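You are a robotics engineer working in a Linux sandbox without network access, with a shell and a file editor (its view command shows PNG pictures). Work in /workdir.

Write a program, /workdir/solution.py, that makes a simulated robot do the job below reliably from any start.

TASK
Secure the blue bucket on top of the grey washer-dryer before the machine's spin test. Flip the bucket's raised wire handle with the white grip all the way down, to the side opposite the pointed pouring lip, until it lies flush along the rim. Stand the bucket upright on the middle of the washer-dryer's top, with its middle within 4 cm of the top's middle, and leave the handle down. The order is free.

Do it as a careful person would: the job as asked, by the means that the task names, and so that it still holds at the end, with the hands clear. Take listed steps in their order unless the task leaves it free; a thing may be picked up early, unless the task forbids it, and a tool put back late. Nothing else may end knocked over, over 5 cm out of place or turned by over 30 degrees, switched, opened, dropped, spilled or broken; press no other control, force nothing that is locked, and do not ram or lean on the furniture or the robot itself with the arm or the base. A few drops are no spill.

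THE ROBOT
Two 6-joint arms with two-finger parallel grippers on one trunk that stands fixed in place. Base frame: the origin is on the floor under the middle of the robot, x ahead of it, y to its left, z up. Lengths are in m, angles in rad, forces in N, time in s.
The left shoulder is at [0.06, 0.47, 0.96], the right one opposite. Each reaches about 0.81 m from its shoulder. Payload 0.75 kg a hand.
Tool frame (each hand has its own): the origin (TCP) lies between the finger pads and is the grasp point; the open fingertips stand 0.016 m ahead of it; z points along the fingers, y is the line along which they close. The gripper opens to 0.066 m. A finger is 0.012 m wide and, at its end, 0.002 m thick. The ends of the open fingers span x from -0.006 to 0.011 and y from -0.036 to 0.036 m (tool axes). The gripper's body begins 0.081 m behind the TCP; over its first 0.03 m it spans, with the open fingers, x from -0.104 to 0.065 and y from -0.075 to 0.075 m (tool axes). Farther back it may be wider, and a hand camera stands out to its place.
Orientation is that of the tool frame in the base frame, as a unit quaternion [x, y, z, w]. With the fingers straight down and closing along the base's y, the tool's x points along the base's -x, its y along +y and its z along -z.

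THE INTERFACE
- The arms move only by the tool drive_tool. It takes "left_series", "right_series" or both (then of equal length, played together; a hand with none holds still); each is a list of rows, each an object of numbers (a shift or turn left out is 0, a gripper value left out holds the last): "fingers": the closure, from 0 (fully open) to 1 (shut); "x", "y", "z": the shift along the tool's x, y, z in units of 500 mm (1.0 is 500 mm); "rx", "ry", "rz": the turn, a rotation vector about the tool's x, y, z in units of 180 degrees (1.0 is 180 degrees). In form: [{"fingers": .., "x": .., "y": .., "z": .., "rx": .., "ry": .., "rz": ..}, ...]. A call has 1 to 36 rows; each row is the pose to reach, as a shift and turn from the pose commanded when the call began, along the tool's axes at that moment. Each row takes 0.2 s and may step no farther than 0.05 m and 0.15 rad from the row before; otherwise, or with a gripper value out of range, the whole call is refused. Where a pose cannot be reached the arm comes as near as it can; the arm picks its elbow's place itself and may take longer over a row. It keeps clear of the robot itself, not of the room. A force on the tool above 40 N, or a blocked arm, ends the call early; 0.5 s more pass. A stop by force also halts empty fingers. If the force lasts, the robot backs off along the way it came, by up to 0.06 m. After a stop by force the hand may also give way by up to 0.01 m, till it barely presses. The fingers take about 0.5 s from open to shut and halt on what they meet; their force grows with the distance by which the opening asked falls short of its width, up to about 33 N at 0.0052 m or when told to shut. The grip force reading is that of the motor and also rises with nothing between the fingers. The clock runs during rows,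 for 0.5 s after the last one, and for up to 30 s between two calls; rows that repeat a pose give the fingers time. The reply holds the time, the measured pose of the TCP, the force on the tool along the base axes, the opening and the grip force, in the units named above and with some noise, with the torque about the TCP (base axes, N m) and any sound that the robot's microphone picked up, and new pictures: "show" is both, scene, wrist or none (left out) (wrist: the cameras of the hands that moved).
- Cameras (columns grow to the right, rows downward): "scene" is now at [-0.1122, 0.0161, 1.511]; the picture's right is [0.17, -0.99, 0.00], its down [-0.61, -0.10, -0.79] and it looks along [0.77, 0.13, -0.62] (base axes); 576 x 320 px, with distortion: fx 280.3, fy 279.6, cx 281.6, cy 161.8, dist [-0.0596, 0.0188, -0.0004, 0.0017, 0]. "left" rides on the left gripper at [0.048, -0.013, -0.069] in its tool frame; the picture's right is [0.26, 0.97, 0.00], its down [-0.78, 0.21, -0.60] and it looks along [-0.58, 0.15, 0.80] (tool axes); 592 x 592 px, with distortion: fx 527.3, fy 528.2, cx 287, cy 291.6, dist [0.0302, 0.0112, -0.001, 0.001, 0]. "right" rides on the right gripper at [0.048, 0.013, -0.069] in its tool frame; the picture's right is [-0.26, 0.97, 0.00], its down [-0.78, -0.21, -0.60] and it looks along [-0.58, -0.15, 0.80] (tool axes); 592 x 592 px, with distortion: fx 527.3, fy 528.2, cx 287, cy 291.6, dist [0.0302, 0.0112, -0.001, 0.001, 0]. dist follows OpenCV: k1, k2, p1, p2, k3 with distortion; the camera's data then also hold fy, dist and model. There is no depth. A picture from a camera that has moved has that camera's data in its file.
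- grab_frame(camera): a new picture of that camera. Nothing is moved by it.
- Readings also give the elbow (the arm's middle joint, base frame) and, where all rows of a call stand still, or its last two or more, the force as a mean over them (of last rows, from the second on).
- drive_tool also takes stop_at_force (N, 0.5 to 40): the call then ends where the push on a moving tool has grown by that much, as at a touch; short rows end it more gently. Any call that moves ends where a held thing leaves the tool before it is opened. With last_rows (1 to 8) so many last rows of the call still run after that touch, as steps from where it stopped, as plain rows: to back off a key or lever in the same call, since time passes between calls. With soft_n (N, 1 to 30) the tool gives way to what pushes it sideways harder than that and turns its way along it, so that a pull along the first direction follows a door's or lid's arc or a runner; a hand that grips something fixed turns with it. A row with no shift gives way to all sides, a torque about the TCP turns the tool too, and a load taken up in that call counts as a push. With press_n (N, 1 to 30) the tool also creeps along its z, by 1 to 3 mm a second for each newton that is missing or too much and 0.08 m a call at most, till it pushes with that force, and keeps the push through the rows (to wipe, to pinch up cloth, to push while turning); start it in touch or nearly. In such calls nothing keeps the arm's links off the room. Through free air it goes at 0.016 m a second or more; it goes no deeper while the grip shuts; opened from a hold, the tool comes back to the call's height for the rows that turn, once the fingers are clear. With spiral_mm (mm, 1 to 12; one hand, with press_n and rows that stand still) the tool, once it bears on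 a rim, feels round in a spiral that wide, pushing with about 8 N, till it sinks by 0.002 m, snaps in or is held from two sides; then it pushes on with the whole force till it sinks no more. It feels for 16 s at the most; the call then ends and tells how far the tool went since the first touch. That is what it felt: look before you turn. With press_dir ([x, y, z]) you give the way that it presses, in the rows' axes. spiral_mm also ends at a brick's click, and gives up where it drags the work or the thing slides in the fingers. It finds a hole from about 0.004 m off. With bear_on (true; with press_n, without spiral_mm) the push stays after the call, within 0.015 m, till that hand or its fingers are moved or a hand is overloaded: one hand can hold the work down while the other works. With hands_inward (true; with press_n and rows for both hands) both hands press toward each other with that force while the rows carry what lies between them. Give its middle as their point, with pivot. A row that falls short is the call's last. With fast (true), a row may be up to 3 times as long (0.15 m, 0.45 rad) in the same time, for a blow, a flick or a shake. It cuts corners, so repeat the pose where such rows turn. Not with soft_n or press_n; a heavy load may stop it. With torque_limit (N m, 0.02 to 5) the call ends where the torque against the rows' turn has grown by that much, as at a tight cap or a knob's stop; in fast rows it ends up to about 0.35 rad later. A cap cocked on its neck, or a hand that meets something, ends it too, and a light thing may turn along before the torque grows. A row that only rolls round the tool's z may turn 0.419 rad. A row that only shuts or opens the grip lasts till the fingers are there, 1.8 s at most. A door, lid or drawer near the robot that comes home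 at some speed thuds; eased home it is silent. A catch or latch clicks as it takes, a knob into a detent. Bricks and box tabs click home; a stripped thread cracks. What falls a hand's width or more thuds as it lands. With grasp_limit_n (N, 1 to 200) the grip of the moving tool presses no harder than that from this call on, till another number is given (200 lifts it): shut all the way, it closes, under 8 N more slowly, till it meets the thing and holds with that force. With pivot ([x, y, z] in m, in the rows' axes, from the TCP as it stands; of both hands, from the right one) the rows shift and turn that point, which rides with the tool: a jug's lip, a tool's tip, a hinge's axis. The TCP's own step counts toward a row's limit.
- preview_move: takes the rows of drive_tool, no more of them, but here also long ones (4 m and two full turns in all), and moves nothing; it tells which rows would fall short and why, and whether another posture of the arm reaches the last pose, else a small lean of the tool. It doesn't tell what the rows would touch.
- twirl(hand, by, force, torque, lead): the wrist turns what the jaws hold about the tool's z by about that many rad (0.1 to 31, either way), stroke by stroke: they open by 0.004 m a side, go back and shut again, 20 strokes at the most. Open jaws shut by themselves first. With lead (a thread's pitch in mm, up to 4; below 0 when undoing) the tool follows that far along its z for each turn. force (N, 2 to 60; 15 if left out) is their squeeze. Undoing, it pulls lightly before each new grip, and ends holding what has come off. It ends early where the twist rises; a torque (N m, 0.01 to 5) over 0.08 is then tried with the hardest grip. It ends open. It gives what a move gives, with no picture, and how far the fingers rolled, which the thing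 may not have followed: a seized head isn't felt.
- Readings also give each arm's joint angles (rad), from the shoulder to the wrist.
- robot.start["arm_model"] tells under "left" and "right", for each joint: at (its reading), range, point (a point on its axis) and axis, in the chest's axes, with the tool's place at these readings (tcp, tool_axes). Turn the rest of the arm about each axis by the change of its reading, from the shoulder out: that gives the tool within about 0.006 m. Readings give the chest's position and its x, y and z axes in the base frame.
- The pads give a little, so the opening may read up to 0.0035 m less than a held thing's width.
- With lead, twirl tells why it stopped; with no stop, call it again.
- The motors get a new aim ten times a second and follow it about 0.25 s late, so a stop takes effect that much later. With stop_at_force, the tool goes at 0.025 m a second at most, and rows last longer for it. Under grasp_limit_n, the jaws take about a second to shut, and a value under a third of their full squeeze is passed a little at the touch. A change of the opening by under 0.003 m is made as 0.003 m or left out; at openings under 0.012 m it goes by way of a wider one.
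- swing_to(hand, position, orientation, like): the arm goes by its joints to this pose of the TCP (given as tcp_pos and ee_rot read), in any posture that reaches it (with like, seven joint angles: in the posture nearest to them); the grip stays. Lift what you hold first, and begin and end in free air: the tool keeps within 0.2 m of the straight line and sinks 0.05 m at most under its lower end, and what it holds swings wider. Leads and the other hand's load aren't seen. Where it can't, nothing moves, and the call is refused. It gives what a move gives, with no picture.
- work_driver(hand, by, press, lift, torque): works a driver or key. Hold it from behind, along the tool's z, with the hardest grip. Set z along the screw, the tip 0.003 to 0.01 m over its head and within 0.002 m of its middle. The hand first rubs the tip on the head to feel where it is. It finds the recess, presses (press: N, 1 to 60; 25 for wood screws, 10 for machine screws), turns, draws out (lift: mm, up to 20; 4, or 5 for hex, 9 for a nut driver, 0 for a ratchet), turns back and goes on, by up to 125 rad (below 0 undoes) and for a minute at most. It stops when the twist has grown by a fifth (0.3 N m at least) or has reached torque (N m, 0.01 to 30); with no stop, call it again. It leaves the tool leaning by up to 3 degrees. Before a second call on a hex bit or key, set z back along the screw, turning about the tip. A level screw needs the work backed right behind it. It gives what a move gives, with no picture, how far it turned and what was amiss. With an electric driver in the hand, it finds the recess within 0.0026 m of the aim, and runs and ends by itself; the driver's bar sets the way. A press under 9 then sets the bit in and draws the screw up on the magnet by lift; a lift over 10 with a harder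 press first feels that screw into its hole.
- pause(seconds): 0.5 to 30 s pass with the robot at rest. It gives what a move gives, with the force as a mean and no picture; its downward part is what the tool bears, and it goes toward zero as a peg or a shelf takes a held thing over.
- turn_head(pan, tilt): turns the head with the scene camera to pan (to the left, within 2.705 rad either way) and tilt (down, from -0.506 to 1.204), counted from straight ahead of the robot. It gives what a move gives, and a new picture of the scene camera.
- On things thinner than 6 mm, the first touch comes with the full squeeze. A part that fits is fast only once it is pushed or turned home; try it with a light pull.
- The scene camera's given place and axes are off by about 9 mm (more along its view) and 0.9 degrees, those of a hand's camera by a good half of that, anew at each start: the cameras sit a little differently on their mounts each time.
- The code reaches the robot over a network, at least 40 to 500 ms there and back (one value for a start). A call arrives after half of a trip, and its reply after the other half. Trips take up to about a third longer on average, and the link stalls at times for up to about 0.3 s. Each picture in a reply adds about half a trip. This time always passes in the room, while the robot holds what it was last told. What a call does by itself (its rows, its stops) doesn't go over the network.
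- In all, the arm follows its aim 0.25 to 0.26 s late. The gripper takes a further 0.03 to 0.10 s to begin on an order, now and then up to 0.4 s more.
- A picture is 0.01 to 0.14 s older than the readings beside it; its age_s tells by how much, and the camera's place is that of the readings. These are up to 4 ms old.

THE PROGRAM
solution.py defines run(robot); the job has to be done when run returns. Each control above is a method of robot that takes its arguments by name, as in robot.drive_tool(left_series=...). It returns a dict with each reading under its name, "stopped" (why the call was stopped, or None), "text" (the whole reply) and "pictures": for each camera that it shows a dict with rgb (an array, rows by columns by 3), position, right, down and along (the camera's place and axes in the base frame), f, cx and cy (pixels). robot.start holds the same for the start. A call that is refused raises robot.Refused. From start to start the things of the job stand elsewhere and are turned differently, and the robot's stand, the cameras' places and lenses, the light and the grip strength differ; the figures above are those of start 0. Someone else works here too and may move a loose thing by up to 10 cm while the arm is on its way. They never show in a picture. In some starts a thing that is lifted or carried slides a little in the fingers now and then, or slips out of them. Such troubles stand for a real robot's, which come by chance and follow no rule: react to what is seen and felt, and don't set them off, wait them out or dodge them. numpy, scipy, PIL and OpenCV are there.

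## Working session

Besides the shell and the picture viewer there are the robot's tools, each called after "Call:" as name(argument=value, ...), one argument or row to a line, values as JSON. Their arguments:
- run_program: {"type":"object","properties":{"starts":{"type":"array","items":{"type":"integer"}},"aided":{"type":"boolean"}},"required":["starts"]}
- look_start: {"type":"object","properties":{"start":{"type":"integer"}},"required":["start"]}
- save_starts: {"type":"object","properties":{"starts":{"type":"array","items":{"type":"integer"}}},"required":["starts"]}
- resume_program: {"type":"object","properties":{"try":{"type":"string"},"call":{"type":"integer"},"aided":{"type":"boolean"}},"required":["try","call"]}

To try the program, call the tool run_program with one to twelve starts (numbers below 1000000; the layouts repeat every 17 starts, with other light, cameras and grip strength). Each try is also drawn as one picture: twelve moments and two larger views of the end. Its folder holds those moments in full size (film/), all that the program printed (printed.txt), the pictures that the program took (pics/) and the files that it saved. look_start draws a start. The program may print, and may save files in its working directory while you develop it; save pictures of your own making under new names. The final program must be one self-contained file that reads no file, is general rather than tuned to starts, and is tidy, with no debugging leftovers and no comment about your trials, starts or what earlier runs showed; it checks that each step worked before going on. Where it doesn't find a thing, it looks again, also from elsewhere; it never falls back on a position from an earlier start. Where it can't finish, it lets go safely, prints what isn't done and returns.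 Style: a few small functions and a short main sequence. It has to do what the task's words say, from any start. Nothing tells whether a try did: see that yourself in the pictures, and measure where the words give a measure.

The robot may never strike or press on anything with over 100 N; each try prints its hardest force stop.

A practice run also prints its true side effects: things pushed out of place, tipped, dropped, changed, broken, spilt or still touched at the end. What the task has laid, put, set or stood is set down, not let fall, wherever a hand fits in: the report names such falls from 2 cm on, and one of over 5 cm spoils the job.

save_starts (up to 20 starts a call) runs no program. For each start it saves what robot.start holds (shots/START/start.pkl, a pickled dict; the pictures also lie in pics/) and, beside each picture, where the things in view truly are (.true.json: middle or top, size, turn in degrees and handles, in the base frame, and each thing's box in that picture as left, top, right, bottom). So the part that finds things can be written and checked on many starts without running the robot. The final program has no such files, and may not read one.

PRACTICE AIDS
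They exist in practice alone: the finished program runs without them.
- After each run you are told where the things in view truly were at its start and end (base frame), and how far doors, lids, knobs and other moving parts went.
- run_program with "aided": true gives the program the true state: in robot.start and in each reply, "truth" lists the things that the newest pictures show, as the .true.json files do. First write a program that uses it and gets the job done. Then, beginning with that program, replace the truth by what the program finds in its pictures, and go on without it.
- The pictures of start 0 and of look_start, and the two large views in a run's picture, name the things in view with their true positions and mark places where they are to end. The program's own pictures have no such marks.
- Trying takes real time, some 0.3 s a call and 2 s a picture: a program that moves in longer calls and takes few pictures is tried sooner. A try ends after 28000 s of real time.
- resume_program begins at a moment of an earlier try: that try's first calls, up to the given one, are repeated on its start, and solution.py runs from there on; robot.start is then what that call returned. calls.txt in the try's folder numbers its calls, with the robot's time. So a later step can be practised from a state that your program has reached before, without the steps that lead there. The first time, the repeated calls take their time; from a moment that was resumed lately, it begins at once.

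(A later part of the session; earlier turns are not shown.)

```bash
cd /workdir/dev && ls -la && wc -l see.py arm.py plan.py job.py dbg.py && cat mk.sh && cat see.py
```

```text
total 3584
drwxr-xr-x 2 agent agent    4096 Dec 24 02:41 .
drwxr-xr-x 7 agent agent    4096 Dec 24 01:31 ..
-rw-r--r-- 1 agent agent    2200 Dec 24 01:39 E.npy
-rw-r--r-- 1 agent agent    7751 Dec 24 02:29 arm.py
-rw-r--r-- 1 agent agent    2590 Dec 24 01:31 base.py
-rw-r--r-- 1 agent agent     564 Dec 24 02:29 brief.sh
-rw-r--r-- 1 agent agent     850 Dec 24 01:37 data.py
-rw-r--r-- 1 agent agent    2161 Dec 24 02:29 dbg.py
-rw-r--r-- 1 agent agent    1820 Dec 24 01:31 e1.py
-rw-r--r-- 1 agent agent     692 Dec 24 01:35 e2.py
-rw-r--r-- 1 agent agent     776 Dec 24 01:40 e3.py
-rw-r--r-- 1 agent agent     482 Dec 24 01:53 e4.py
-rw-r--r-- 1 agent agent    1168 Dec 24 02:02 e5.py
-rw-r--r-- 1 agent agent    2021 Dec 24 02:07 e6.py
-rw-r--r-- 1 agent agent    5330 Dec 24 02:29 job.py
-rw-r--r-- 1 agent agent     801 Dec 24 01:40 kin.py
-rw-r--r-- 1 agent agent     296 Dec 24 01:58 last.sh
-rw-r--r-- 1 agent agent 1944080 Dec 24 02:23 m0.png
-rw-r--r-- 1 agent agent 1470882 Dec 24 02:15 m1.png
-rw-r--r-- 1 agent agent     242 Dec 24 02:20 mk.sh
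-rw-r--r-- 1 agent agent     732 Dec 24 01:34 mont.py
-rw-r--r-- 1 agent agent   12083 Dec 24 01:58 move.py
-rw-r--r-- 1 agent agent   12083 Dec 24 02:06 move_gripcarry.py
-rw-r--r-- 1 agent agent     482 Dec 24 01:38 ov.py
-rw-r--r-- 1 agent agent    3897 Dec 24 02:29 plan.py
-rw-r--r-- 1 agent agent    1787 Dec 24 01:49 refit.py
-rw-r--r-- 1 agent agent   12432 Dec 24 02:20 see.py
-rw-r--r-- 1 agent agent    4046 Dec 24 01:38 shape.py
-rw-r--r-- 1 agent agent    2400 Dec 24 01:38 shape0.py
-rw-r--r-- 1 agent agent   29410 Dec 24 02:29 sol.py
-rw-r--r-- 1 agent agent   31571 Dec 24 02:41 sol_v1_dbg.py
-rw-r--r-- 1 agent agent     343 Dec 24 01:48 t2.py
-rw-r--r-- 1 agent agent     664 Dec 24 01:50 t3.py
-rw-r--r-- 1 agent agent     857 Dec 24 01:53 t4.py
-rw-r--r-- 1 agent agent    1030 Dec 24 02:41 tdown.py
-rw-r--r-- 1 agent agent     893 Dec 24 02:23 tpeek.py
-rw-r--r-- 1 agent agent     794 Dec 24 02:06 tplan.py
-rw-r--r-- 1 agent agent    1041 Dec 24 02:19 tplan2.py
-rw-r--r-- 1 agent agent     819 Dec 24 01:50 tsee.py
-rw-r--r-- 1 agent agent    1010 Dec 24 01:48 wire.py
  267 see.py
  161 arm.py
   70 plan.py
  124 job.py
   37 dbg.py
  659 total
cd /workdir/dev; cat see.py arm.py plan.py job.py > sol.py
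if [ "$1" = final ]; then grep -v '# DEBUG' sol.py > ../solution.py; else cat sol.py dbg.py > ../solution.py; fi
python -c "import ast;ast.parse(open('/workdir/solution.py').read())"
"""Stands the blue bucket on the middle of the washer-dryer and flips its handle down."""
from collections import namedtuple
from contextlib import contextmanager, suppress
from itertools import product

import cv2
import numpy as np
from scipy.interpolate import interp1d
from scipy.ndimage import map_coordinates, uniform_filter1d
from scipy.spatial.transform import Rotation

UP = np.array([0.0, 0.0, 1.0])
AROUND = np.radians(np.arange(0, 360, 3))

# Sizes of the things (m). The bucket's heights count from its foot.
TOP_Z, TOP_HALF = 0.852, 0.2975
HEIGHT, FOOT_R, TAPER, RIM_R, BEAD_R = 0.268, 0.1005, 0.13, 0.131, 0.008
LIP_OUT, LIP_SPREAD = 0.01, 0.26
PIVOT_Z, WIRE_R, GRIP_HALF = 0.245, 0.145, 0.043
DOWN = np.radians(93)

# foot: middle of the base; side: heading opposite the lip; handle: its angle toward that side.
Bucket = namedtuple("Bucket", "foot side handle")


class Failed(Exception):
    """A step did not work out."""


def unit(v):
    return v / np.linalg.norm(v, axis=-1, keepdims=True)


def heading(angle):
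    return np.stack([np.cos(angle), np.sin(angle), np.zeros_like(angle)], -1)


def wrap(angle):
    return (angle + np.pi) % (2 * np.pi) - np.pi


def rotation(vector):
    return Rotation.from_rotvec(vector).as_matrix()


def handle_points(bucket, arc):
    """Points of the handle, arc (rad) along it from the middle of the grip."""
    out = heading(bucket.side) * np.sin(bucket.handle) + UP * np.cos(bucket.handle)
    along = WIRE_R * np.sin(arc)
    rise = np.where(np.abs(along) < GRIP_HALF, WIRE_R, WIRE_R * np.cos(arc))
    return (bucket.foot + PIVOT_Z * UP + np.multiply.outer(rise, out)
            + np.multiply.outer(along, heading(bucket.side + np.pi / 2)))


# ---------------------------------------------------------------- seeing

class View:
    """A picture of the scene camera; mount is the camera's shift and turn off its given pose."""

    def __init__(self, picture, mount):
        self.picture, self.mount = picture, mount
        self.eye = np.array(picture["position"])
        self.axes = np.array([picture[name] for name in ("right", "down", "along")])
        self.rgb = cv2.GaussianBlur(np.asarray(picture["rgb"], np.float32), (0, 0), 0.7)
        red, _, blue = cv2.split(self.rgb)
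        self.grey = self.rgb.mean(axis=2)
        self.blueness = (blue - red) / (blue + red + 20)

    def project(self, points):
        local = (points - self.eye) @ self.axes.T - self.mount[:3]
        local = local @ rotation(self.mount[3:])
        x, y = local[..., 0] / local[..., 2], local[..., 1] / local[..., 2]
        lens = self.picture
        k1, k2, p1, p2, k3 = lens["dist"]
        r2 = x * x + y * y
        gain = 1 + r2 * (k1 + r2 * (k2 + r2 * k3))
        u = x * gain + 2 * p1 * x * y + p2 * (r2 + 2 * x * x)
        v = y * gain + 2 * p2 * x * y + p1 * (r2 + 2 * y * y)
        return np.stack([lens["cx"] + lens["f"] * u, lens["cy"] + lens["fy"] * v], -1)


def halved(picture):
    lens = {name: picture[name] / 2 for name in ("f", "fy", "cx", "cy")}
    return {**picture, **lens, "rgb": cv2.pyrDown(np.asarray(picture["rgb"], np.float32))}


def sample(image, pixels):
    return map_coordinates(image, [pixels[..., 1], pixels[..., 0]], order=1, mode="nearest")


def bucket_outline(eye, foot, lean=(0.0, 0.0), lip=None):
    """Points where the bucket's outline may run as seen from eye, and their outward normals."""
    bump = 0 * AROUND if lip is None else LIP_OUT * np.exp(-(wrap(AROUND - lip) / LIP_SPREAD) ** 2)
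    tilt = rotation([*lean, 0.0])
    eye = (eye - foot) @ tilt
    rim = heading(AROUND) * (RIM_R + bump)[:, None] + (HEIGHT - BEAD_R) * UP
    rim_out = unit(np.cross(heading(AROUND + np.pi / 2), eye - rim))
    facing = np.arctan2(eye[1], eye[0])
    span = np.arccos(np.clip((FOOT_R + TAPER * eye[2]) / np.hypot(*eye[:2]), -1, 1))
    flank = heading(facing + np.repeat([-span, span], 16))
    height = np.tile(np.linspace(0.02, 0.17, 16), 2)[:, None]
    wall = flank * (FOOT_R + TAPER * height) + height * UP
    base = FOOT_R * heading(facing + span * np.linspace(-0.9, 0.9, 24))
    base_out = unit(np.cross(np.cross(UP, base), eye - base))
    points = np.vstack([rim + BEAD_R * rim_out, wall, base])
    return foot + points @ tilt.T, np.vstack([rim_out, flank - TAPER * UP, base_out]) @ tilt.T


def top_outline(eye, x, y, yaw):
    """Points on the edges of the square top, and their outward normals as seen from eye."""
    out = heading(yaw + np.repeat(np.arange(4), 24) * np.pi / 2)
    along = np.cross(UP, out)
    points = [x, y, TOP_Z] + TOP_HALF * (out + np.tile(np.linspace(-0.94, 0.94, 24), 4)[:, None] * along)
    return points, unit(np.cross(along, eye - points))


def find_edges(view, outline, reach, blue):
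    """The edge of a blue or a light thing within reach (px) of each point: pixel, normal, found."""
    points, normals = outline
    pixels = view.project(points)
    out = unit(view.project(points + 0.001 * normals) - pixels)
    steps = np.arange(-reach - 2.5, reach + 2.6, 0.5)
    line = pixels[:, None] + out[:, None] * steps[:, None]
    grey, blueness = sample(view.grey, line), sample(view.blueness, line)
    slope = np.gradient(grey, axis=1) * (1 if blue else -1)
    before, here, after = slope[:, 4:-6], slope[:, 5:-5], slope[:, 6:-4]
    fitting = ((blueness[:, :-10] > 0.17) == blue) & (blueness[:, 10:] < 0.17)
    peak = here * (fitting & (here >= before) & (here > after) & (here > 1.0))
    rows, first = np.arange(len(points)), np.argmax(peak >= 0.3 * peak.max(1, keepdims=True), axis=1)
    fine = 0.25 * (after - before) / np.maximum(2 * here - before - after, 1e-6)
    offset = steps[5:-5][first] + np.clip(fine[rows, first], -0.5, 0.5)
    return pixels + out * offset[:, None], out, peak[rows, first] > 0


def fit_outlines(view, model, guess, spread, reaches):
    """Fits model(x), a list of (outline, is blue), to the picture's edges.

    Returns x and, for each outline, how many of its points then lie on an edge."""
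    x, spread = np.array(guess, float), np.array(spread)

    def misfits(values):
        return [np.where(found, ((view.project(outline[0]) - pixels) * out).sum(1), 1e3)
                for (outline, _), (pixels, out, found) in zip(model(values), edges)]

    for reach in reaches:
        edges = [find_edges(view, outline, reach, blue) for outline, blue in model(x)]
        for _ in range(3):
            error = np.concatenate(misfits(x))
            slopes = np.array([np.concatenate(misfits(x + nudge)) - error
                               for nudge in 1e-3 * np.diag(spread)]) / 1e-3
            weighted = slopes / (1 + (5 * error / reach) ** 2)
            x += spread * np.linalg.solve(weighted @ slopes.T + np.eye(len(x)),
                                          (guess - x) / spread - weighted @ error)
    return x, [np.exp(-(error / 0.7) ** 2).sum() for error in misfits(x)]


def rough_foot(view):
    """Where the largest blue patch would stand on the top."""
    mask = cv2.morphologyEx(np.uint8(view.blueness > 0.25), cv2.MORPH_CLOSE, np.ones((5, 5), np.uint8))
    count, _, stats, middles = cv2.connectedComponentsWithStats(mask)
    if count < 2 or stats[1:, cv2.CC_STAT_AREA].max() < 1500:
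        raise Failed("the bucket is not in sight")
    u, v = middles[1 + stats[1:, cv2.CC_STAT_AREA].argmax()]
    lens = view.picture
    ray = np.array([u - lens["cx"], v - lens["cy"], lens["f"]]) @ view.axes
    waist = 0.62 * HEIGHT
    return view.eye + ray * (TOP_Z + waist - view.eye[2]) / ray[2] - waist * UP


def rough_top(view, foot):
    """The light square of the top's size round the bucket's foot: x, y, yaw."""
    size = 60
    ticks = np.arange(-size, size + 1) * 2 * TOP_HALF / size
    best = (-np.inf,)
    for yaw in np.radians(np.arange(-45, 45, 3)):
        grid = foot + ticks[:, None, None] * heading(yaw) + ticks[:, None] * heading(yaw + np.pi / 2)
        pixels = view.project(grid)
        plan = np.where(sample(view.blueness, pixels) > 0.25, np.nan, np.log(sample(view.rgb[..., 2], pixels) + 10))
        scores = []
        for image in (plan, plan.T):
            step = np.nan_to_num(np.clip(np.gradient(image, axis=0), -0.08, 0.08))
            line = uniform_filter1d(step, size, axis=1)[:, size // 2:-size // 2]
            scores.append(line[:-size] - line[size:])
        score = scores[0] + scores[1].T
        row, column = np.unravel_index(score.argmax(), score.shape)
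        best = max(best, (score.max(), *grid[row + size // 2, column + size // 2, :2], yaw))
    return best[1:]


def survey(view):
    """Finds the middle of the top and the bucket's foot, and sets the view's mount by the two."""
    foot = rough_foot(view)

    def model(x):
        view.mount = x[:6]
        return [(top_outline(view.eye, *x[6:9]), False),
                (bucket_outline(view.eye, np.r_[x[9:], TOP_Z]), True)]

    guess = np.r_[np.zeros(6), rough_top(view, foot), foot[:2]]
    x, support = fit_outlines(view, model, guess, [0.005] * 3 + [0.01] * 3 + [0.1] * 5, (12, 8, 5, 3, 3))
    if min(support) < 30:
        raise Failed("the washer-dryer's top is not in sight")
    return np.r_[x[6:8], TOP_Z], np.r_[x[9:], TOP_Z]


def align(view, foot):
    """Sets the view's mount by the bucket at foot; gives the number of edge points that bear it out."""
    def model(x):
        view.mount = x
        return [(bucket_outline(view.eye, foot), True)]

    return fit_outlines(view, model, np.zeros(6), [0.01] * 3 + [0.06] * 3, (36, 24, 12, 6, 4, 3))[1][0]


def track(view, foot, hanging=False):
    """The bucket near foot: its foot, its lean and the number of edge points that bear them out."""
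    def model(x):
        return [(bucket_outline(view.eye, x[:3], x[3:]), True)]

    spread = [0.05, 0.05] + ([0.015, 0.06, 0.06] if hanging else [0.0005, 0.003, 0.003])
    x, (support,) = fit_outlines(view, model, np.r_[foot, 0, 0], spread, (16, 8, 4, 3))
    return x[:3], x[3:], support


def handle_evidence(view, bucket, maps):
    """How well a light grip and a thin wire show where this bucket's handle would be."""
    arc = np.radians(np.arange(-87, 88, 3))
    points = handle_points(bucket, arc)
    sight = points + unit(view.eye - points) * np.linspace(0, 0.3, 31)[:, None, None] - bucket.foot
    hidden = ((sight[..., 2] < HEIGHT + 0.003) & (np.hypot(sight[..., 0], sight[..., 1]) < RIM_R + 0.008)).any(0)
    pixels = view.project(points)
    on_grip = np.abs(WIRE_R * np.sin(arc)) < GRIP_HALF
    return np.where(on_grip, 2 * sample(maps[0], pixels), sample(maps[1], pixels))[~hidden].sum()


def find_handle(view, foot):
    """The bucket whose handle fits the picture best; its side may still be out by half a turn."""
    def stands_out(image, operation, size):
        return cv2.morphologyEx(image, operation, cv2.getStructuringElement(cv2.MORPH_ELLIPSE, (size, size)))

    light = np.log(view.rgb.min(axis=2) + 20)
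    grip = stands_out(light, cv2.MORPH_TOPHAT, 17)
    wire = np.maximum(stands_out(light, cv2.MORPH_TOPHAT, 5), stands_out(light, cv2.MORPH_BLACKHAT, 5))
    maps = [cv2.GaussianBlur(np.minimum(m / 0.2, 1), (0, 0), 0.8) - 0.45 for m in (grip, wire)]
    options = [Bucket(foot, side, handle) for side in np.radians(np.arange(0, 360, 2))
               for handle in (*np.radians([0, 2, 4, 6, 8, 10]), DOWN)]
    return max(options, key=lambda bucket: handle_evidence(view, bucket, maps))


def lip_evidence(view, bucket):
    """Above 0 if the rim's outline tells that the lip is opposite the bucket's side, else below."""
    facing = np.arctan2(*(view.eye - bucket.foot)[1::-1])
    wire = view.project(handle_points(bucket, np.radians(np.arange(-100, 100))))
    plain = bucket_outline(view.eye, bucket.foot)
    edge, out, found = find_edges(view, plain, 7, True)
    clear = np.linalg.norm(edge[:, None] - wire, axis=2).min(1) > 3.5
    use = np.flatnonzero((found & clear)[:len(AROUND)] & (np.cos(AROUND - facing) < 0.4))
    smooth = np.c_[np.ones(len(use)), heading(AROUND[use])[:, :2]]
    costs = []
    for lip in (bucket.side, bucket.side + np.pi):
        error = ((edge - view.project(bucket_outline(view.eye, bucket.foot, lip=lip)[0])) * out).sum(1)[use]
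        for _ in range(5):
            weight = 1 / np.hypot(error, 0.4)
            error -= smooth @ np.linalg.lstsq(smooth * weight[:, None], error * weight, rcond=None)[0]
        costs.append(np.log1p(np.minimum(error ** 2, 4) / 0.4 ** 2).sum())
    return costs[0] - costs[1]
```

```bash
cd /workdir/dev && cat arm.py plan.py
```

```text
# ---------------------------------------------------------------- arms

# Links (m) and the bend of the upper arm. Joints: yaw, shoulder, elbow, roll, wrist, spin.
UPPER_ARM, FOREARM, HAND, BEND = 0.3059, 0.3, 0.2, 0.196
LOWEST = np.array([-2.4, -1.5, 0.42, -2.5, 0.25, -3.0])
HIGHEST = np.array([2.4, 1.15, 2.6, 2.5, 2.1, 3.0])
SPARE = np.array([0.2, 0.2, 0.5, 0.2, 0.25, 0.1])
# A joint comes to rest SAG beyond its command, and FRICTION short of it in its way of travel.
SAG = np.array([0.0, 0.017, 0.006, 0.0, 0.004, 0.0])
FRICTION = np.array([0.0025, 0.02, 0.008, 0.003, 0.004, 0.002])
# Boxes round the open hand in the tool frame: rails, camera, housing, wrist, roots of the fingers.
HAND_BOXES = np.array([[[-0.028, -0.075, -0.11], [0.02, 0.075, -0.081]],
                       [[0.02, -0.022, -0.1], [0.065, 0.022, -0.076]],
                       [[-0.12, -0.025, -0.145], [-0.03, 0.025, -0.098]],
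                       [[-0.04, -0.035, -0.24], [0.03, 0.035, -0.11]],
                       [[-0.028, 0.038, -0.081], [0.024, 0.064, -0.035]],
                       [[-0.028, -0.064, -0.081], [0.024, -0.038, -0.035]]])
RAISED, PEEK = [-0.2, 1.25], [-0.6, 1.4, 0.0, 0.95]
OPEN, SHUT = 0, 1


def pose(position, axes):
    """Poses as 4 x 4 matrices."""
    result = np.zeros(np.broadcast_shapes(np.shape(position)[:-1], np.shape(axes)[:-2]) + (4, 4))
    result[..., :3, :3], result[..., :3, 3], result[..., 3, 3] = axes, position, 1
    return result


def pointing(position, z, y):
    """The tool at position with its fingers along z, closing as near as can be along y."""
    x = unit(np.cross(y, z))
    return pose(position, np.column_stack([x, np.cross(unit(z), x), unit(z)]))


def moved(tool, shift, turn=0.0, about=None):
    """The way of a tool that is shifted while it turns about the upright through a point."""
    about = tool[:3, 3] if about is None else about
    share = np.linspace(0, 1, 9)[:, None]
    turns = rotation(share * turn * UP)
    return pose(about + share * shift + turns @ (tool[:3, 3] - about), turns @ tool[:3, :3])


def backed_off(tool, distance):
    return moved(tool, -distance * tool[:3, 2])


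def raised(way, height):
    return pose(way[..., :3, 3] + height * UP, way[..., :3, :3])


def resampled(path, lengths):
    """The path, whose pieces have these lengths, in even steps no longer than 1."""
    done = np.r_[0, np.cumsum(lengths + 1e-9)]
    return interp1d(done, path, axis=0)(np.linspace(0, done[-1], int(done[-1]) + 2))


class Arm:
    """One arm, moved along joint paths with an allowance for its joints' friction."""

    def __init__(self, robot, name):
        self.robot, self.name, self.reply = robot, name, robot.start
        self.outward = 1 if name == "left" else -1
        self.shoulder = np.array([0.06, 0.47 * self.outward, 0.96])
        self.travel = np.zeros(6)

    @property
    def tool(self):
        axes = Rotation.from_quat(self.reply[self.name + "_ee_rot"]).as_matrix()
        return pose(self.reply[self.name + "_tcp_pos"], axes)

    @property
    def holding(self):
        return 0.0015 < self.reply[self.name + "_grip_width"] < 0.05

    def forward(self, joints):
        yaw, shoulder, elbow = joints[..., 0], joints[..., 1], joints[..., 2]
        upper = Rotation.from_euler("ZY", np.stack([yaw, shoulder + BEND], -1)).as_matrix()
        fore = Rotation.from_euler("ZY", np.stack([yaw, shoulder + elbow], -1)).as_matrix()
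        axes = fore @ Rotation.from_euler("ZYZ", joints[..., 3:]).as_matrix()
        return pose(self.shoulder + (UPPER_ARM * upper + FOREARM * fore + HAND * axes)[..., 2], axes)

    def joints(self, tool):
        wrist = tool[..., :3, 3] - HAND * tool[..., :3, 2] - self.shoulder
        span = np.linalg.norm(wrist, axis=-1)
        yaw = np.arctan2(wrist[..., 1], wrist[..., 0])
        bend = np.arccos(np.clip((span ** 2 - UPPER_ARM ** 2 - FOREARM ** 2) / (2 * UPPER_ARM * FOREARM), -1, 1))
        lean = np.arccos(wrist[..., 2] / span) - np.arctan2(FOREARM * np.sin(bend), UPPER_ARM + FOREARM * np.cos(bend))
        m = Rotation.from_euler("YZ", -np.stack([lean + bend, yaw], -1)).as_matrix() @ tool[..., :3, :3]
        return np.stack([yaw, lean - BEND, bend + BEND, np.arctan2(m[..., 1, 2], m[..., 0, 2]),
                         np.arccos(np.clip(m[..., 2, 2], -1, 1)), np.arctan2(m[..., 2, 1], -m[..., 2, 0])], -1)

    def ease(self, way):
        """1 if all joints have room to spare along a way, below 0 if it is out of reach."""
        joints = self.joints(way)
        return min(1.0, (np.minimum(joints - LOWEST, HIGHEST - joints) / SPARE).min())

    def drive(self, rows, **options):
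        self.reply = self.robot.drive_tool(**{self.name + "_series": rows}, **options)
        if self.reply["stopped"]:
            self.travel = SAG / FRICTION
            raise Failed(f"the {self.name} arm was stopped: {self.reply['stopped']}")

    def with_friction(self, path):
        """The joint commands under which the arm truly goes along this finely cut path."""
        commands, turned_at = [], path[0].copy()
        for joints in path:
            change = joints - turned_at
            moving = (np.abs(change) > 0.003) | (change * self.travel > 0)
            self.travel[moving], turned_at[moving] = np.sign(change[moving]), joints[moving]
            commands.append(joints - SAG + FRICTION * self.travel)
        return np.array(commands)

    def follow_joints(self, path, step=0.035):
        """Goes through these joint angles, at most step (m) a row."""
        path = np.vstack([self.joints(self.tool), np.clip(path, LOWEST - 0.03, HIGHEST + 0.03)])
        commands = self.with_friction(resampled(path, np.full(len(path) - 1, 30)))
        shifts = np.linalg.norm(np.diff(self.forward(commands)[:, :3, 3], axis=0), axis=1)
        turns = np.abs(np.diff(commands, axis=0)).sum(axis=1)
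        aims = self.forward(resampled(commands, np.maximum(shifts / step, turns / 0.14)))
        aims = np.vstack([aims, aims[-1:]])
        for first in range(0, len(aims) - 1, 36):
            steps = np.linalg.inv(aims[first]) @ aims[first + 1:first + 37]
            values = np.c_[steps[:, :3, 3] / 0.5, Rotation.from_matrix(steps[:, :3, :3]).as_rotvec() / np.pi]
            self.drive([dict(zip(("x", "y", "z", "rx", "ry", "rz"), row)) for row in values.tolist()])

    def follow(self, way, step=0.012):
        self.follow_joints(np.unwrap(np.vstack([self.joints(self.tool), self.joints(way)]), axis=0), step)

    def grip(self, closure):
        self.drive([{"fingers": closure}] * 2)

    def transit(self, end):
        """Goes to these joint angles by rising, swinging round and sinking."""
        now = self.joints(self.tool)
        self.follow_joints([np.r_[now[0], RAISED, now[3:]], np.r_[end[0], RAISED, end[3:]], end])

    def carry(self, way):
        if not self.holding:
            raise Failed("the rim is not between the fingers")
        self.follow(way, 0.007)

    def set_down(self, height):
        """Lowers what the hand holds, if anything, till the tool is at this height, and lets go."""
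        for _ in range(4):
            if self.tool[2, 3] > height + 0.003:
                with suppress(Failed):
                    self.carry(moved(self.tool, (height - 0.004 - self.tool[2, 3]) * UP))
        if self.holding:
            self.grip(OPEN)

    @contextmanager
    def at_work(self, closure, retreat=0.0):
        """Readies the fingers; whatever happens then, the hand backs off and parks out of the way."""
        self.grip(closure)
        try:
            yield
        finally:
            with suppress(Failed):
                self.follow(backed_off(self.tool, retreat))
            self.transit(np.r_[0.3 * self.outward, RAISED, 0.0, 0.6, 0.0])
# ---------------------------------------------------------------- planning

STAND_OFF, POKE, RUN_UP, FOLLOW_THROUGH = 0.11, 0.025, 0.04, 0.055
PINCH_DEPTH, HOVER, LIFT, GAP = 0.014, 0.065, 0.02, 0.014


def clearance(tools, bucket):
    """The least distance from the hand's body, at these poses, to the handle and the rim."""
    rim = bucket.foot + HEIGHT * UP + (RIM_R + BEAD_R) * heading(AROUND[::2])
    points = np.vstack([rim, handle_points(bucket, np.linspace(-1.6, 1.6, 33))])
    local = ((points - tools[:, None, :3, 3]) @ tools[:, :3, :3])[:, :, None]
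    return np.linalg.norm(local - np.clip(local, HAND_BOXES[:, 0], HAND_BOXES[:, 1]), axis=-1).min()


def sweeps(bucket):
    """Ways of the shut fingers that cross the handle from the lip's side, each with its merit."""
    ahead, pivot = heading(bucket.side), bucket.foot + PIVOT_Z * UP
    for arc, bearing, pitch in product(*map(np.radians, ([0, 12, -12, 30, -30, 45, -45], range(-90, 91, 15), [10, 20, 30, 40]))):
        touch = handle_points(bucket._replace(handle=0.0), arc)
        z = heading(bucket.side + bearing) * np.cos(pitch) - UP * np.sin(pitch)
        crossing = z @ unit(pivot - touch)
        run_up = RUN_UP + 0.04 * z @ ahead
        for roll in np.radians([0, 45, -45, 90, -90]) if crossing > 0.45 else []:
            tool = pointing(touch + POKE * z - run_up * ahead, z, rotation(roll * z) @ np.cross(UP, z))
            yield moved(tool, (run_up + FOLLOW_THROUGH) * ahead), 2 * min(crossing, 0.7) - abs(arc) - 0.2 * abs(roll)


def plan_flip(arms, bucket):
    plans = []
    for arm, (way, merit) in product(arms, sweeps(bucket)):
        entry = backed_off(way[0], STAND_OFF)
        ease = arm.ease(np.vstack([entry, way, backed_off(way[-1], STAND_OFF)]))
        if ease > 0:
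            room = min(clearance(entry, bucket),
                       *(clearance(way[-3:], bucket._replace(handle=angle)) for angle in (0.6, 0.9, 1.2, 1.5)))
            if room > 0.015:
                plans.append((merit + 2 * ease + 40 * min(room, 0.035), arm, way))
    if not plans:
        raise Failed("no arm can reach the handle")
    return max(plans, key=lambda plan: plan[0])[1:]


def pinches(bucket):
    """Poses that pinch the rim, each with its merit: best is a plain stretch and a level carry."""
    for bearing, lean, slant, sign in product(range(45, 316, 10), (19, 24), (0, 15, -15, 30, -30, 42, -42), (1, -1)):
        wired, on_lip = not 100 < bearing < 260, 160 < bearing < 200
        out = heading(bucket.side + np.radians(bearing))
        along = np.cross(UP, out)
        down = rotation(np.radians(lean + abs(slant) / 10) * along) @ -UP
        across = np.cross(down, along)
        point = bucket.foot + (RIM_R + 0.007 * (wired or on_lip)) * out + (HEIGHT - BEAD_R) * UP
        tool = pointing(point + PINCH_DEPTH * down, rotation(np.radians(slant) * across) @ down, sign * across)
        yield tool, -3 * wired - 0.7 * on_lip - lean / 7 - (slant / 35) ** 2


def plan_carry(arms, bucket, goal):
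    """The best arm and its way from the pinch to the goal, or else part of the way."""
    options = [(arm, tool, merit + 40 * min(room, 0.025), ease)
               for arm, (tool, merit) in product(arms, pinches(bucket))
               if (ease := arm.ease(backed_off(tool, HOVER))) > 0 and (room := clearance(tool[None], bucket)) > 0.012]
    for share in (1, 0.85, 0.6, 0.3):
        plans = []
        for (arm, tool, merit, ease), turn in product(options, np.radians(range(-60, 61, 15))):
            way = moved(tool, share * (goal - bucket.foot), turn, bucket.foot)
            margin = min(ease, arm.ease(np.vstack([way, backed_off(way[-1], HOVER)])))
            if margin > 0:
                plans.append((merit + 5 * margin - 0.7 * abs(turn), arm, way))
        if plans:
            return max(plans, key=lambda plan: plan[0])[1:]
    raise Failed("no arm can reach the rim")
```

```bash
cd /workdir/dev && cat job.py dbg.py; cat brief.sh last.sh
```

```text
# ---------------------------------------------------------------- the job

class Eyes:
    """Keeps the middle of the top and the bucket as they were last seen."""

    def __init__(self, robot):
        self.robot, self.mount, self.middle, self.bucket = robot, np.zeros(6), None, None
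        self.certainty = 0.0

    def picture(self, camera="scene"):
        return self.robot.grab_frame(camera=camera)["pictures"][camera]

    def look(self):
        """Finds the top and the bucket anew, turning the head if they are not in sight."""
        for pan in (None, 0.2, 0.7, -0.3):
            if pan is not None:
                self.robot.turn_head(pan=pan, tilt=0.65)
            view = View(self.picture(), np.zeros(6))
            try:
                self.middle, foot = survey(view)
            except Failed:
                continue
            self.mount = view.mount
            return self.orient(view, find_handle(view, foot))
        raise Failed("the bucket on the washer-dryer is not in sight")

    def orient(self, view, bucket):
        """Settles at which end the lip is, by this view and by what was seen before."""
        known = self.certainty * np.cos(bucket.side - self.bucket.side) if self.bucket else 0.0
        evidence = lip_evidence(view, bucket) + known
        print('   lip', (evidence - known) * np.sign(evidence))  # DEBUG
        if evidence < 0:
            bucket = Bucket(bucket.foot, bucket.side + np.pi, -bucket.handle)
        self.bucket, self.certainty = bucket, abs(evidence)
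        return bucket

    def peek(self, arm):
        """Takes a closer look at the lip, from above, with the camera of a hand."""
        x, y, _ = self.bucket.foot - arm.shoulder
        arm.transit(np.r_[np.arctan2(y, x), PEEK, -2.88 * arm.outward])
        bucket = self.look()
        view = View(halved(self.picture(arm.name)), np.zeros(6))
        support = align(view, bucket.foot)
        print('   peek', support, view.mount)  # DEBUG
        if support > 30:
            self.orient(view, bucket)

    def check_unmoved(self):
        foot, _, support = track(View(self.picture(), self.mount), self.bucket.foot)
        print('   unmoved', foot - self.bucket.foot, support)  # DEBUG
        if support < 25 or np.linalg.norm(foot - self.bucket.foot) > 0.012:
            raise Failed("the bucket has been moved")

    def gap(self, foot):
        """How far the lowest point of the bucket, which hangs near foot, is above the top."""
        foot, lean, support = track(View(self.picture(), self.mount), foot, hanging=True)
        print('   gap', foot, np.degrees(lean), support, foot[2] - FOOT_R * np.linalg.norm(lean) - TOP_Z, 'rimshift', (foot + rotation([*lean, 0]) @ UP * 0.26 - self.bucket.foot)[:2])  # DEBUG
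        return foot[2] - FOOT_R * np.linalg.norm(lean) - TOP_Z


def approach(arm, eyes, tool, distance):
    """Brings the tool in along its fingers, making sure on the way that the bucket stays put."""
    entry = backed_off(tool, distance)[::-1]
    arm.transit(arm.joints(entry[0]))
    eyes.check_unmoved()
    for part in (entry[:3], entry[3:]):
        arm.follow(part)
        eyes.check_unmoved()


def flip_handle(arms, eyes):
    """Tips the handle away from the lip with the shut fingers."""
    if eyes.certainty < 20:
        abeam = min(arms, key=lambda arm: abs(unit(eyes.bucket.foot - arm.shoulder) @ heading(eyes.bucket.side)))
        with abeam.at_work(OPEN):
            eyes.peek(abeam)
    arm, way = plan_flip(arms, eyes.bucket)
    with arm.at_work(SHUT, STAND_OFF):
        approach(arm, eyes, way[0], STAND_OFF)
        arm.follow(way)


def move_bucket(arms, eyes):
    """Carries the bucket by its rim, just above the top, and sets it down in the middle."""
    arm, way = plan_carry(arms, eyes.bucket, eyes.middle)
    print('PLAN', _desc(arm, way, eyes.bucket, eyes.middle))  # DEBUG
    with arm.at_work(OPEN, HOVER):
        approach(arm, eyes, way[0], HOVER)
        try:
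            arm.grip(SHUT)
            arm.carry(raised(way[:1], LIFT))
            lift = LIFT + np.clip(GAP - eyes.gap(eyes.bucket.foot + GAP * UP), 0, 0.015)
            for leg in (way[:1], way[1:3], way[3:6], way[6:]):
                arm.carry(raised(leg, lift))
                eyes.gap(eyes.bucket.foot + (arm.tool - way[0])[:3, 3])  # DEBUG
        finally:
            arm.set_down(way[0][2, 3])


def left_to_do(eyes, tolerance):
    bucket = eyes.bucket
    checks = {"the handle is not down on the side opposite the lip": bucket and bucket.handle == DOWN,
              "the bucket is not on the middle of the top": bucket and np.linalg.norm(bucket.foot - eyes.middle) < tolerance}
    return [what for what, done in checks.items() if not done]


def run(robot):
    arms, eyes = [Arm(robot, "left"), Arm(robot, "right")], Eyes(robot)
    for _ in range(10):
        try:
            bucket = eyes.look()
            print('LOOK', eyes.middle, bucket)  # DEBUG
            if abs(bucket.handle) < DOWN:
                flip_handle(arms, eyes)
            elif np.linalg.norm(bucket.foot - eyes.middle) > 0.022:
                move_bucket(arms, eyes)
            else:
                break
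        except (Failed, robot.Refused) as trouble:
            print("Trouble:", trouble)
    for what in left_to_do(eyes, 0.04):
        print("Not done:", what)

# ---- debug wrapper
np.set_printoptions(precision=3, suppress=True, linewidth=200)
_run = run
_fj = Arm.follow_joints
def _follow(self, path, *a, **k):
    _fj(self, path, *a, **k)
    want = self.forward(np.atleast_2d(path)[-1])
    print('   moved t', self.reply['clock'], 'tcp', self.tool[:3, 3], 'err mm', ((self.tool - want)[:3, 3] * 1e3).round(1), 'w', self.reply[self.name + '_grip_width'], 'F', np.linalg.norm(self.reply[self.name + '_ft_force']).round())
Arm.follow_joints = _follow
class _Spy:
    def __init__(s, r): s.r = r; s.start = r.start; s.Refused = r.Refused; s.show(r.start)
    def show(s, r):
        T = {t['name']: t for t in r.get('truth') or []}
        if 'bucket' in T:
            b = T['bucket']; h = T.get('bucket handle', {})
            print('      TRUE', b['centre'], 'side', round(float(wrap(np.radians(b['yaw'] - 90))), 2), 'tilt', b['tilt'], 'z', b['foot_top_z'], 'grip', h.get('handles'), h.get('now'))
    def __getattr__(s, n):
        def f(**k):
            r = getattr(s.r, n)(**k)
            if r['stopped']: print('   STOPPED', r['stopped'])
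            for l in r['text'].split('\n'):
                if not l.startswith(('left_', 'right_', 'chest', 'clock', 'head', 'taken', 'pictures', 'stops so far', 'stopped in')) and 'joints allow' not in l: print('   >>', l)
            if n != 'grab_frame': s.show(r)
            return r
        return f
def run(robot):
    import sys, io
    old = sys.stdout; sys.stdout = io.StringIO()
    try: _run(_Spy(robot))
    finally:
        t = sys.stdout.getvalue(); sys.stdout = old; open('log.txt', 'w').write(t)
def _desc(arm,way,b,g):
    tool=way[0];rel=tool[:3,3]-b.foot;be=np.arctan2(rel[1],rel[0]);out=heading(be)
    slant=np.arcsin(tool[:3,2]@np.cross(UP,out));lean=np.arcsin(abs(tool[2,1]))
    T=way[-1]@np.linalg.inv(tool);turn=np.arctan2(T[1,0],T[0,0]);end=T[:3,:3]@b.foot+T[:3,3]
    return '%s side %4.0f bearing %4.0f (abs %4.0f) lean %2.0f slant %3.0f turn %3.0f'%(arm.name,*np.degrees([wrap(b.side),wrap(be-b.side),be,lean,slant,turn]))+' left %.3f room %.3f'%(np.linalg.norm(end-g),clearance(way[:1],b))+str(arm.joints(tool))+str(arm.joints(way[-1]))
n=${1:-$(ls /workdir/runs | tail -1 | cut -d_ -f1)}
for d in /workdir/runs/${n}_*; do s=${d##*start}; echo "== $s (L$((s%17))) Fmax $(grep -o 'F [0-9]*' $d/log.txt | sort -k2 -n | tail -1 | cut -c3-) lip $(grep ' lip ' $d/log.txt | awk '{printf "%d ",$2}') peek $(grep peek $d/log.txt | awk '{printf "%d ",$2}') sup $(grep unmoved $d/log.txt | awk '{printf "%d ",$NF}')"
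grep -E 'Trouble|Not done|PLAN|gap|>>|STOPPED' $d/log.txt | sed 's/array//g; s/np.float64//g; s/\([0-9]\.[0-9][0-9][0-9]\)[0-9]*/\1/g; s/ room.*//; s/[][(),]//g; s/  */ /g' | cut -c1-130; done
n=$(ls /workdir/runs | tail -1 | cut -d_ -f1); for d in /workdir/runs/${n}_*start${1:-*}; do echo "== $d"; grep -v LAG $d/log.txt | sed 's/array//g; s/np.float64//g; s/\([0-9]\.[0-9][0-9][0-9]\)[0-9]*/\1/g; s/[][(),]//g; s/  */ /g' | awk '/TRUE/{if($0==l)next; l=$0} {print}' | cut -c1-170; done
```

```bash
cd /workdir && ls runs | tail -30 && sh dev/brief.sh 015 | grep -v gap | head -80
```

```text
009_start3
010_start1
010_start14
010_start3
011_start0
011_start1
011_start14
011_start15
011_start3
011_start9
012_start0
012_start6
013_start1
013_start14
013_start3
013_start6
014_start1
014_start3
015_start102
015_start103
015_start104
015_start105
015_start106
015_start107
015_start108
015_start109
015_start111
015_start115
015_start116
015_start117
== 102 (L0) Fmax 30 lip 15 15 39 10 8  peek 79  sup 100 97 101 97 97 91 
PLAN left side -158 bearing -105 abs 97 lean 21 slant -15 turn 30 left 0.000
 STOPPED stopped in row 3 left hand: the force on the tool passed its limit at 40 N the readings are from after the stop; the comm
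== 103 (L1) Fmax 32 lip 43 24 20  peek  sup 115 116 111 94 90 81 
PLAN left side 116 bearing 45 abs 161 lean 21 slant 15 turn 0 left 0.000
== 104 (L2) Fmax 29 lip 43 15 22 20 17 18 14 22 20 35  peek  sup 112 111 112 106 112 112 104 112 113 104 104 106 102 112 113 103 108 105 99 111 110 99 116 116 99 114 114 98 
PLAN left side -110 bearing -115 abs 135 lean 19 slant 0 turn -0 left 0.000
Trouble: the bucket has been moved
PLAN left side -116 bearing -115 abs 129 lean 19 slant 0 turn 0 left 0.000
PLAN left side -110 bearing -105 abs 145 lean 19 slant -0 turn 0 left 0.000
PLAN left side -104 bearing -105 abs 151 lean 19 slant 0 turn -0 left 0.000
PLAN left side -86 bearing -125 abs 149 lean 19 slant -0 turn -0 left 0.000
PLAN left side -84 bearing -125 abs 151 lean 19 slant 0 turn -0 left 0.000
PLAN left side -72 bearing -145 abs 143 lean 19 slant -0 turn 0 left 0.000
PLAN left side -60 bearing -155 abs 145 lean 19 slant -0 turn 0 left 0.000
PLAN left side -56 bearing -155 abs 149 lean 19 slant -0 turn -0 left 0.000
== 105 (L3) Fmax 33 lip 21 19 23  peek  sup 106 104 105 98 96 90 
PLAN left side -174 bearing -105 abs 81 lean 22 slant -30 turn 30 left 0.000
== 106 (L4) Fmax 27 lip 26 26 21 25  peek  sup 112 112 111 103 101 98 110 107 107 
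PLAN left side -118 bearing -115 abs 127 lean 19 slant -0 turn 0 left 0.000
PLAN left side -110 bearing -125 abs 125 lean 19 slant 0 turn -0 left 0.000
== 107 (L5) Fmax 25 lip 28 20 12  peek  sup 47 52 87 112 112 98 
PLAN left side 0 bearing 115 abs 115 lean 19 slant 0 turn -0 left 0.000
== 108 (L6) Fmax 28 lip 13 12 46 20 6  peek 104  sup 107 108 97 109 107 93 
PLAN left side -14 bearing 145 abs 131 lean 19 slant 0 turn -0 left 0.000
== 109 (L7) Fmax 33 lip 40 28 25  peek  sup 114 114 114 113 113 103 
PLAN left side -110 bearing -135 abs 115 lean 20 slant -15 turn -0 left 0.000
== 111 (L9) Fmax 33 lip 22 22 16 14 16 14 14 16 15 16  peek  sup 108 105 97 96 95 93 111 112 98 103 103 96 110 108 100 105 103 94 104 103 95 110 106 98 112 108 100 110 105 97 
PLAN left side 2 bearing 145 abs 147 lean 19 slant -0 turn -0 left 0.000
PLAN left side 0 bearing 135 abs 135 lean 20 slant -15 turn 0 left 0.000
PLAN left side 16 bearing 105 abs 121 lean 22 slant -30 turn 0 left 0.000
PLAN left side 16 bearing 115 abs 131 lean 21 slant -15 turn -0 left 0.000
PLAN left side 12 bearing 105 abs 117 lean 22 slant -30 turn -0 left 0.000
PLAN left side 6 bearing 125 abs 131 lean 21 slant -15 turn -0 left 0.000
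PLAN left side 14 bearing 115 abs 129 lean 21 slant -15 turn -0 left 0.000
PLAN left side 14 bearing 115 abs 129 lean 21 slant -15 turn -0 left 0.000
PLAN left side 16 bearing 115 abs 131 lean 21 slant -15 turn -0 left 0.000
== 115 (L13) Fmax 28 lip 5 5 69 22 16  peek 66  sup 112 112 113 110 110 94 
PLAN left side -126 bearing -105 abs 129 lean 19 slant 0 turn 0 left 0.000
== 116 (L14) Fmax 35 lip 13 13 51 23 19 18  peek 85  sup 114 113 113 110 105 95 109 108 102 
PLAN left side -130 bearing -105 abs 125 lean 20 slant -15 turn 0 left 0.000
PLAN left side -134 bearing -135 abs 91 lean 22 slant -30 turn 0 left 0.000
== 117 (L15) Fmax 30 lip 26 18 20 13 8 14 12 12  peek  sup 101 101 103 102 101 87 102 103 90 107 108 97 103 102 89 108 108 101 104 103 93 
PLAN left side -126 bearing -125 abs 109 lean 21 slant -15 turn -0 left 0.000
PLAN left side -126 bearing -105 abs 129 lean 19 slant -0 turn 0 left 0.000
PLAN left side -128 bearing -105 abs 127 lean 19 slant -0 turn 0 left 0.000
PLAN left side -132 bearing -115 abs 113 lean 21 slant -15 turn 0 left 0.000
PLAN left side -142 bearing -115 abs 103 lean 21 slant -15 turn 0 left 0.000
PLAN left side -150 bearing -105 abs 105 lean 20 slant -15 turn 0 left 0.000
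```

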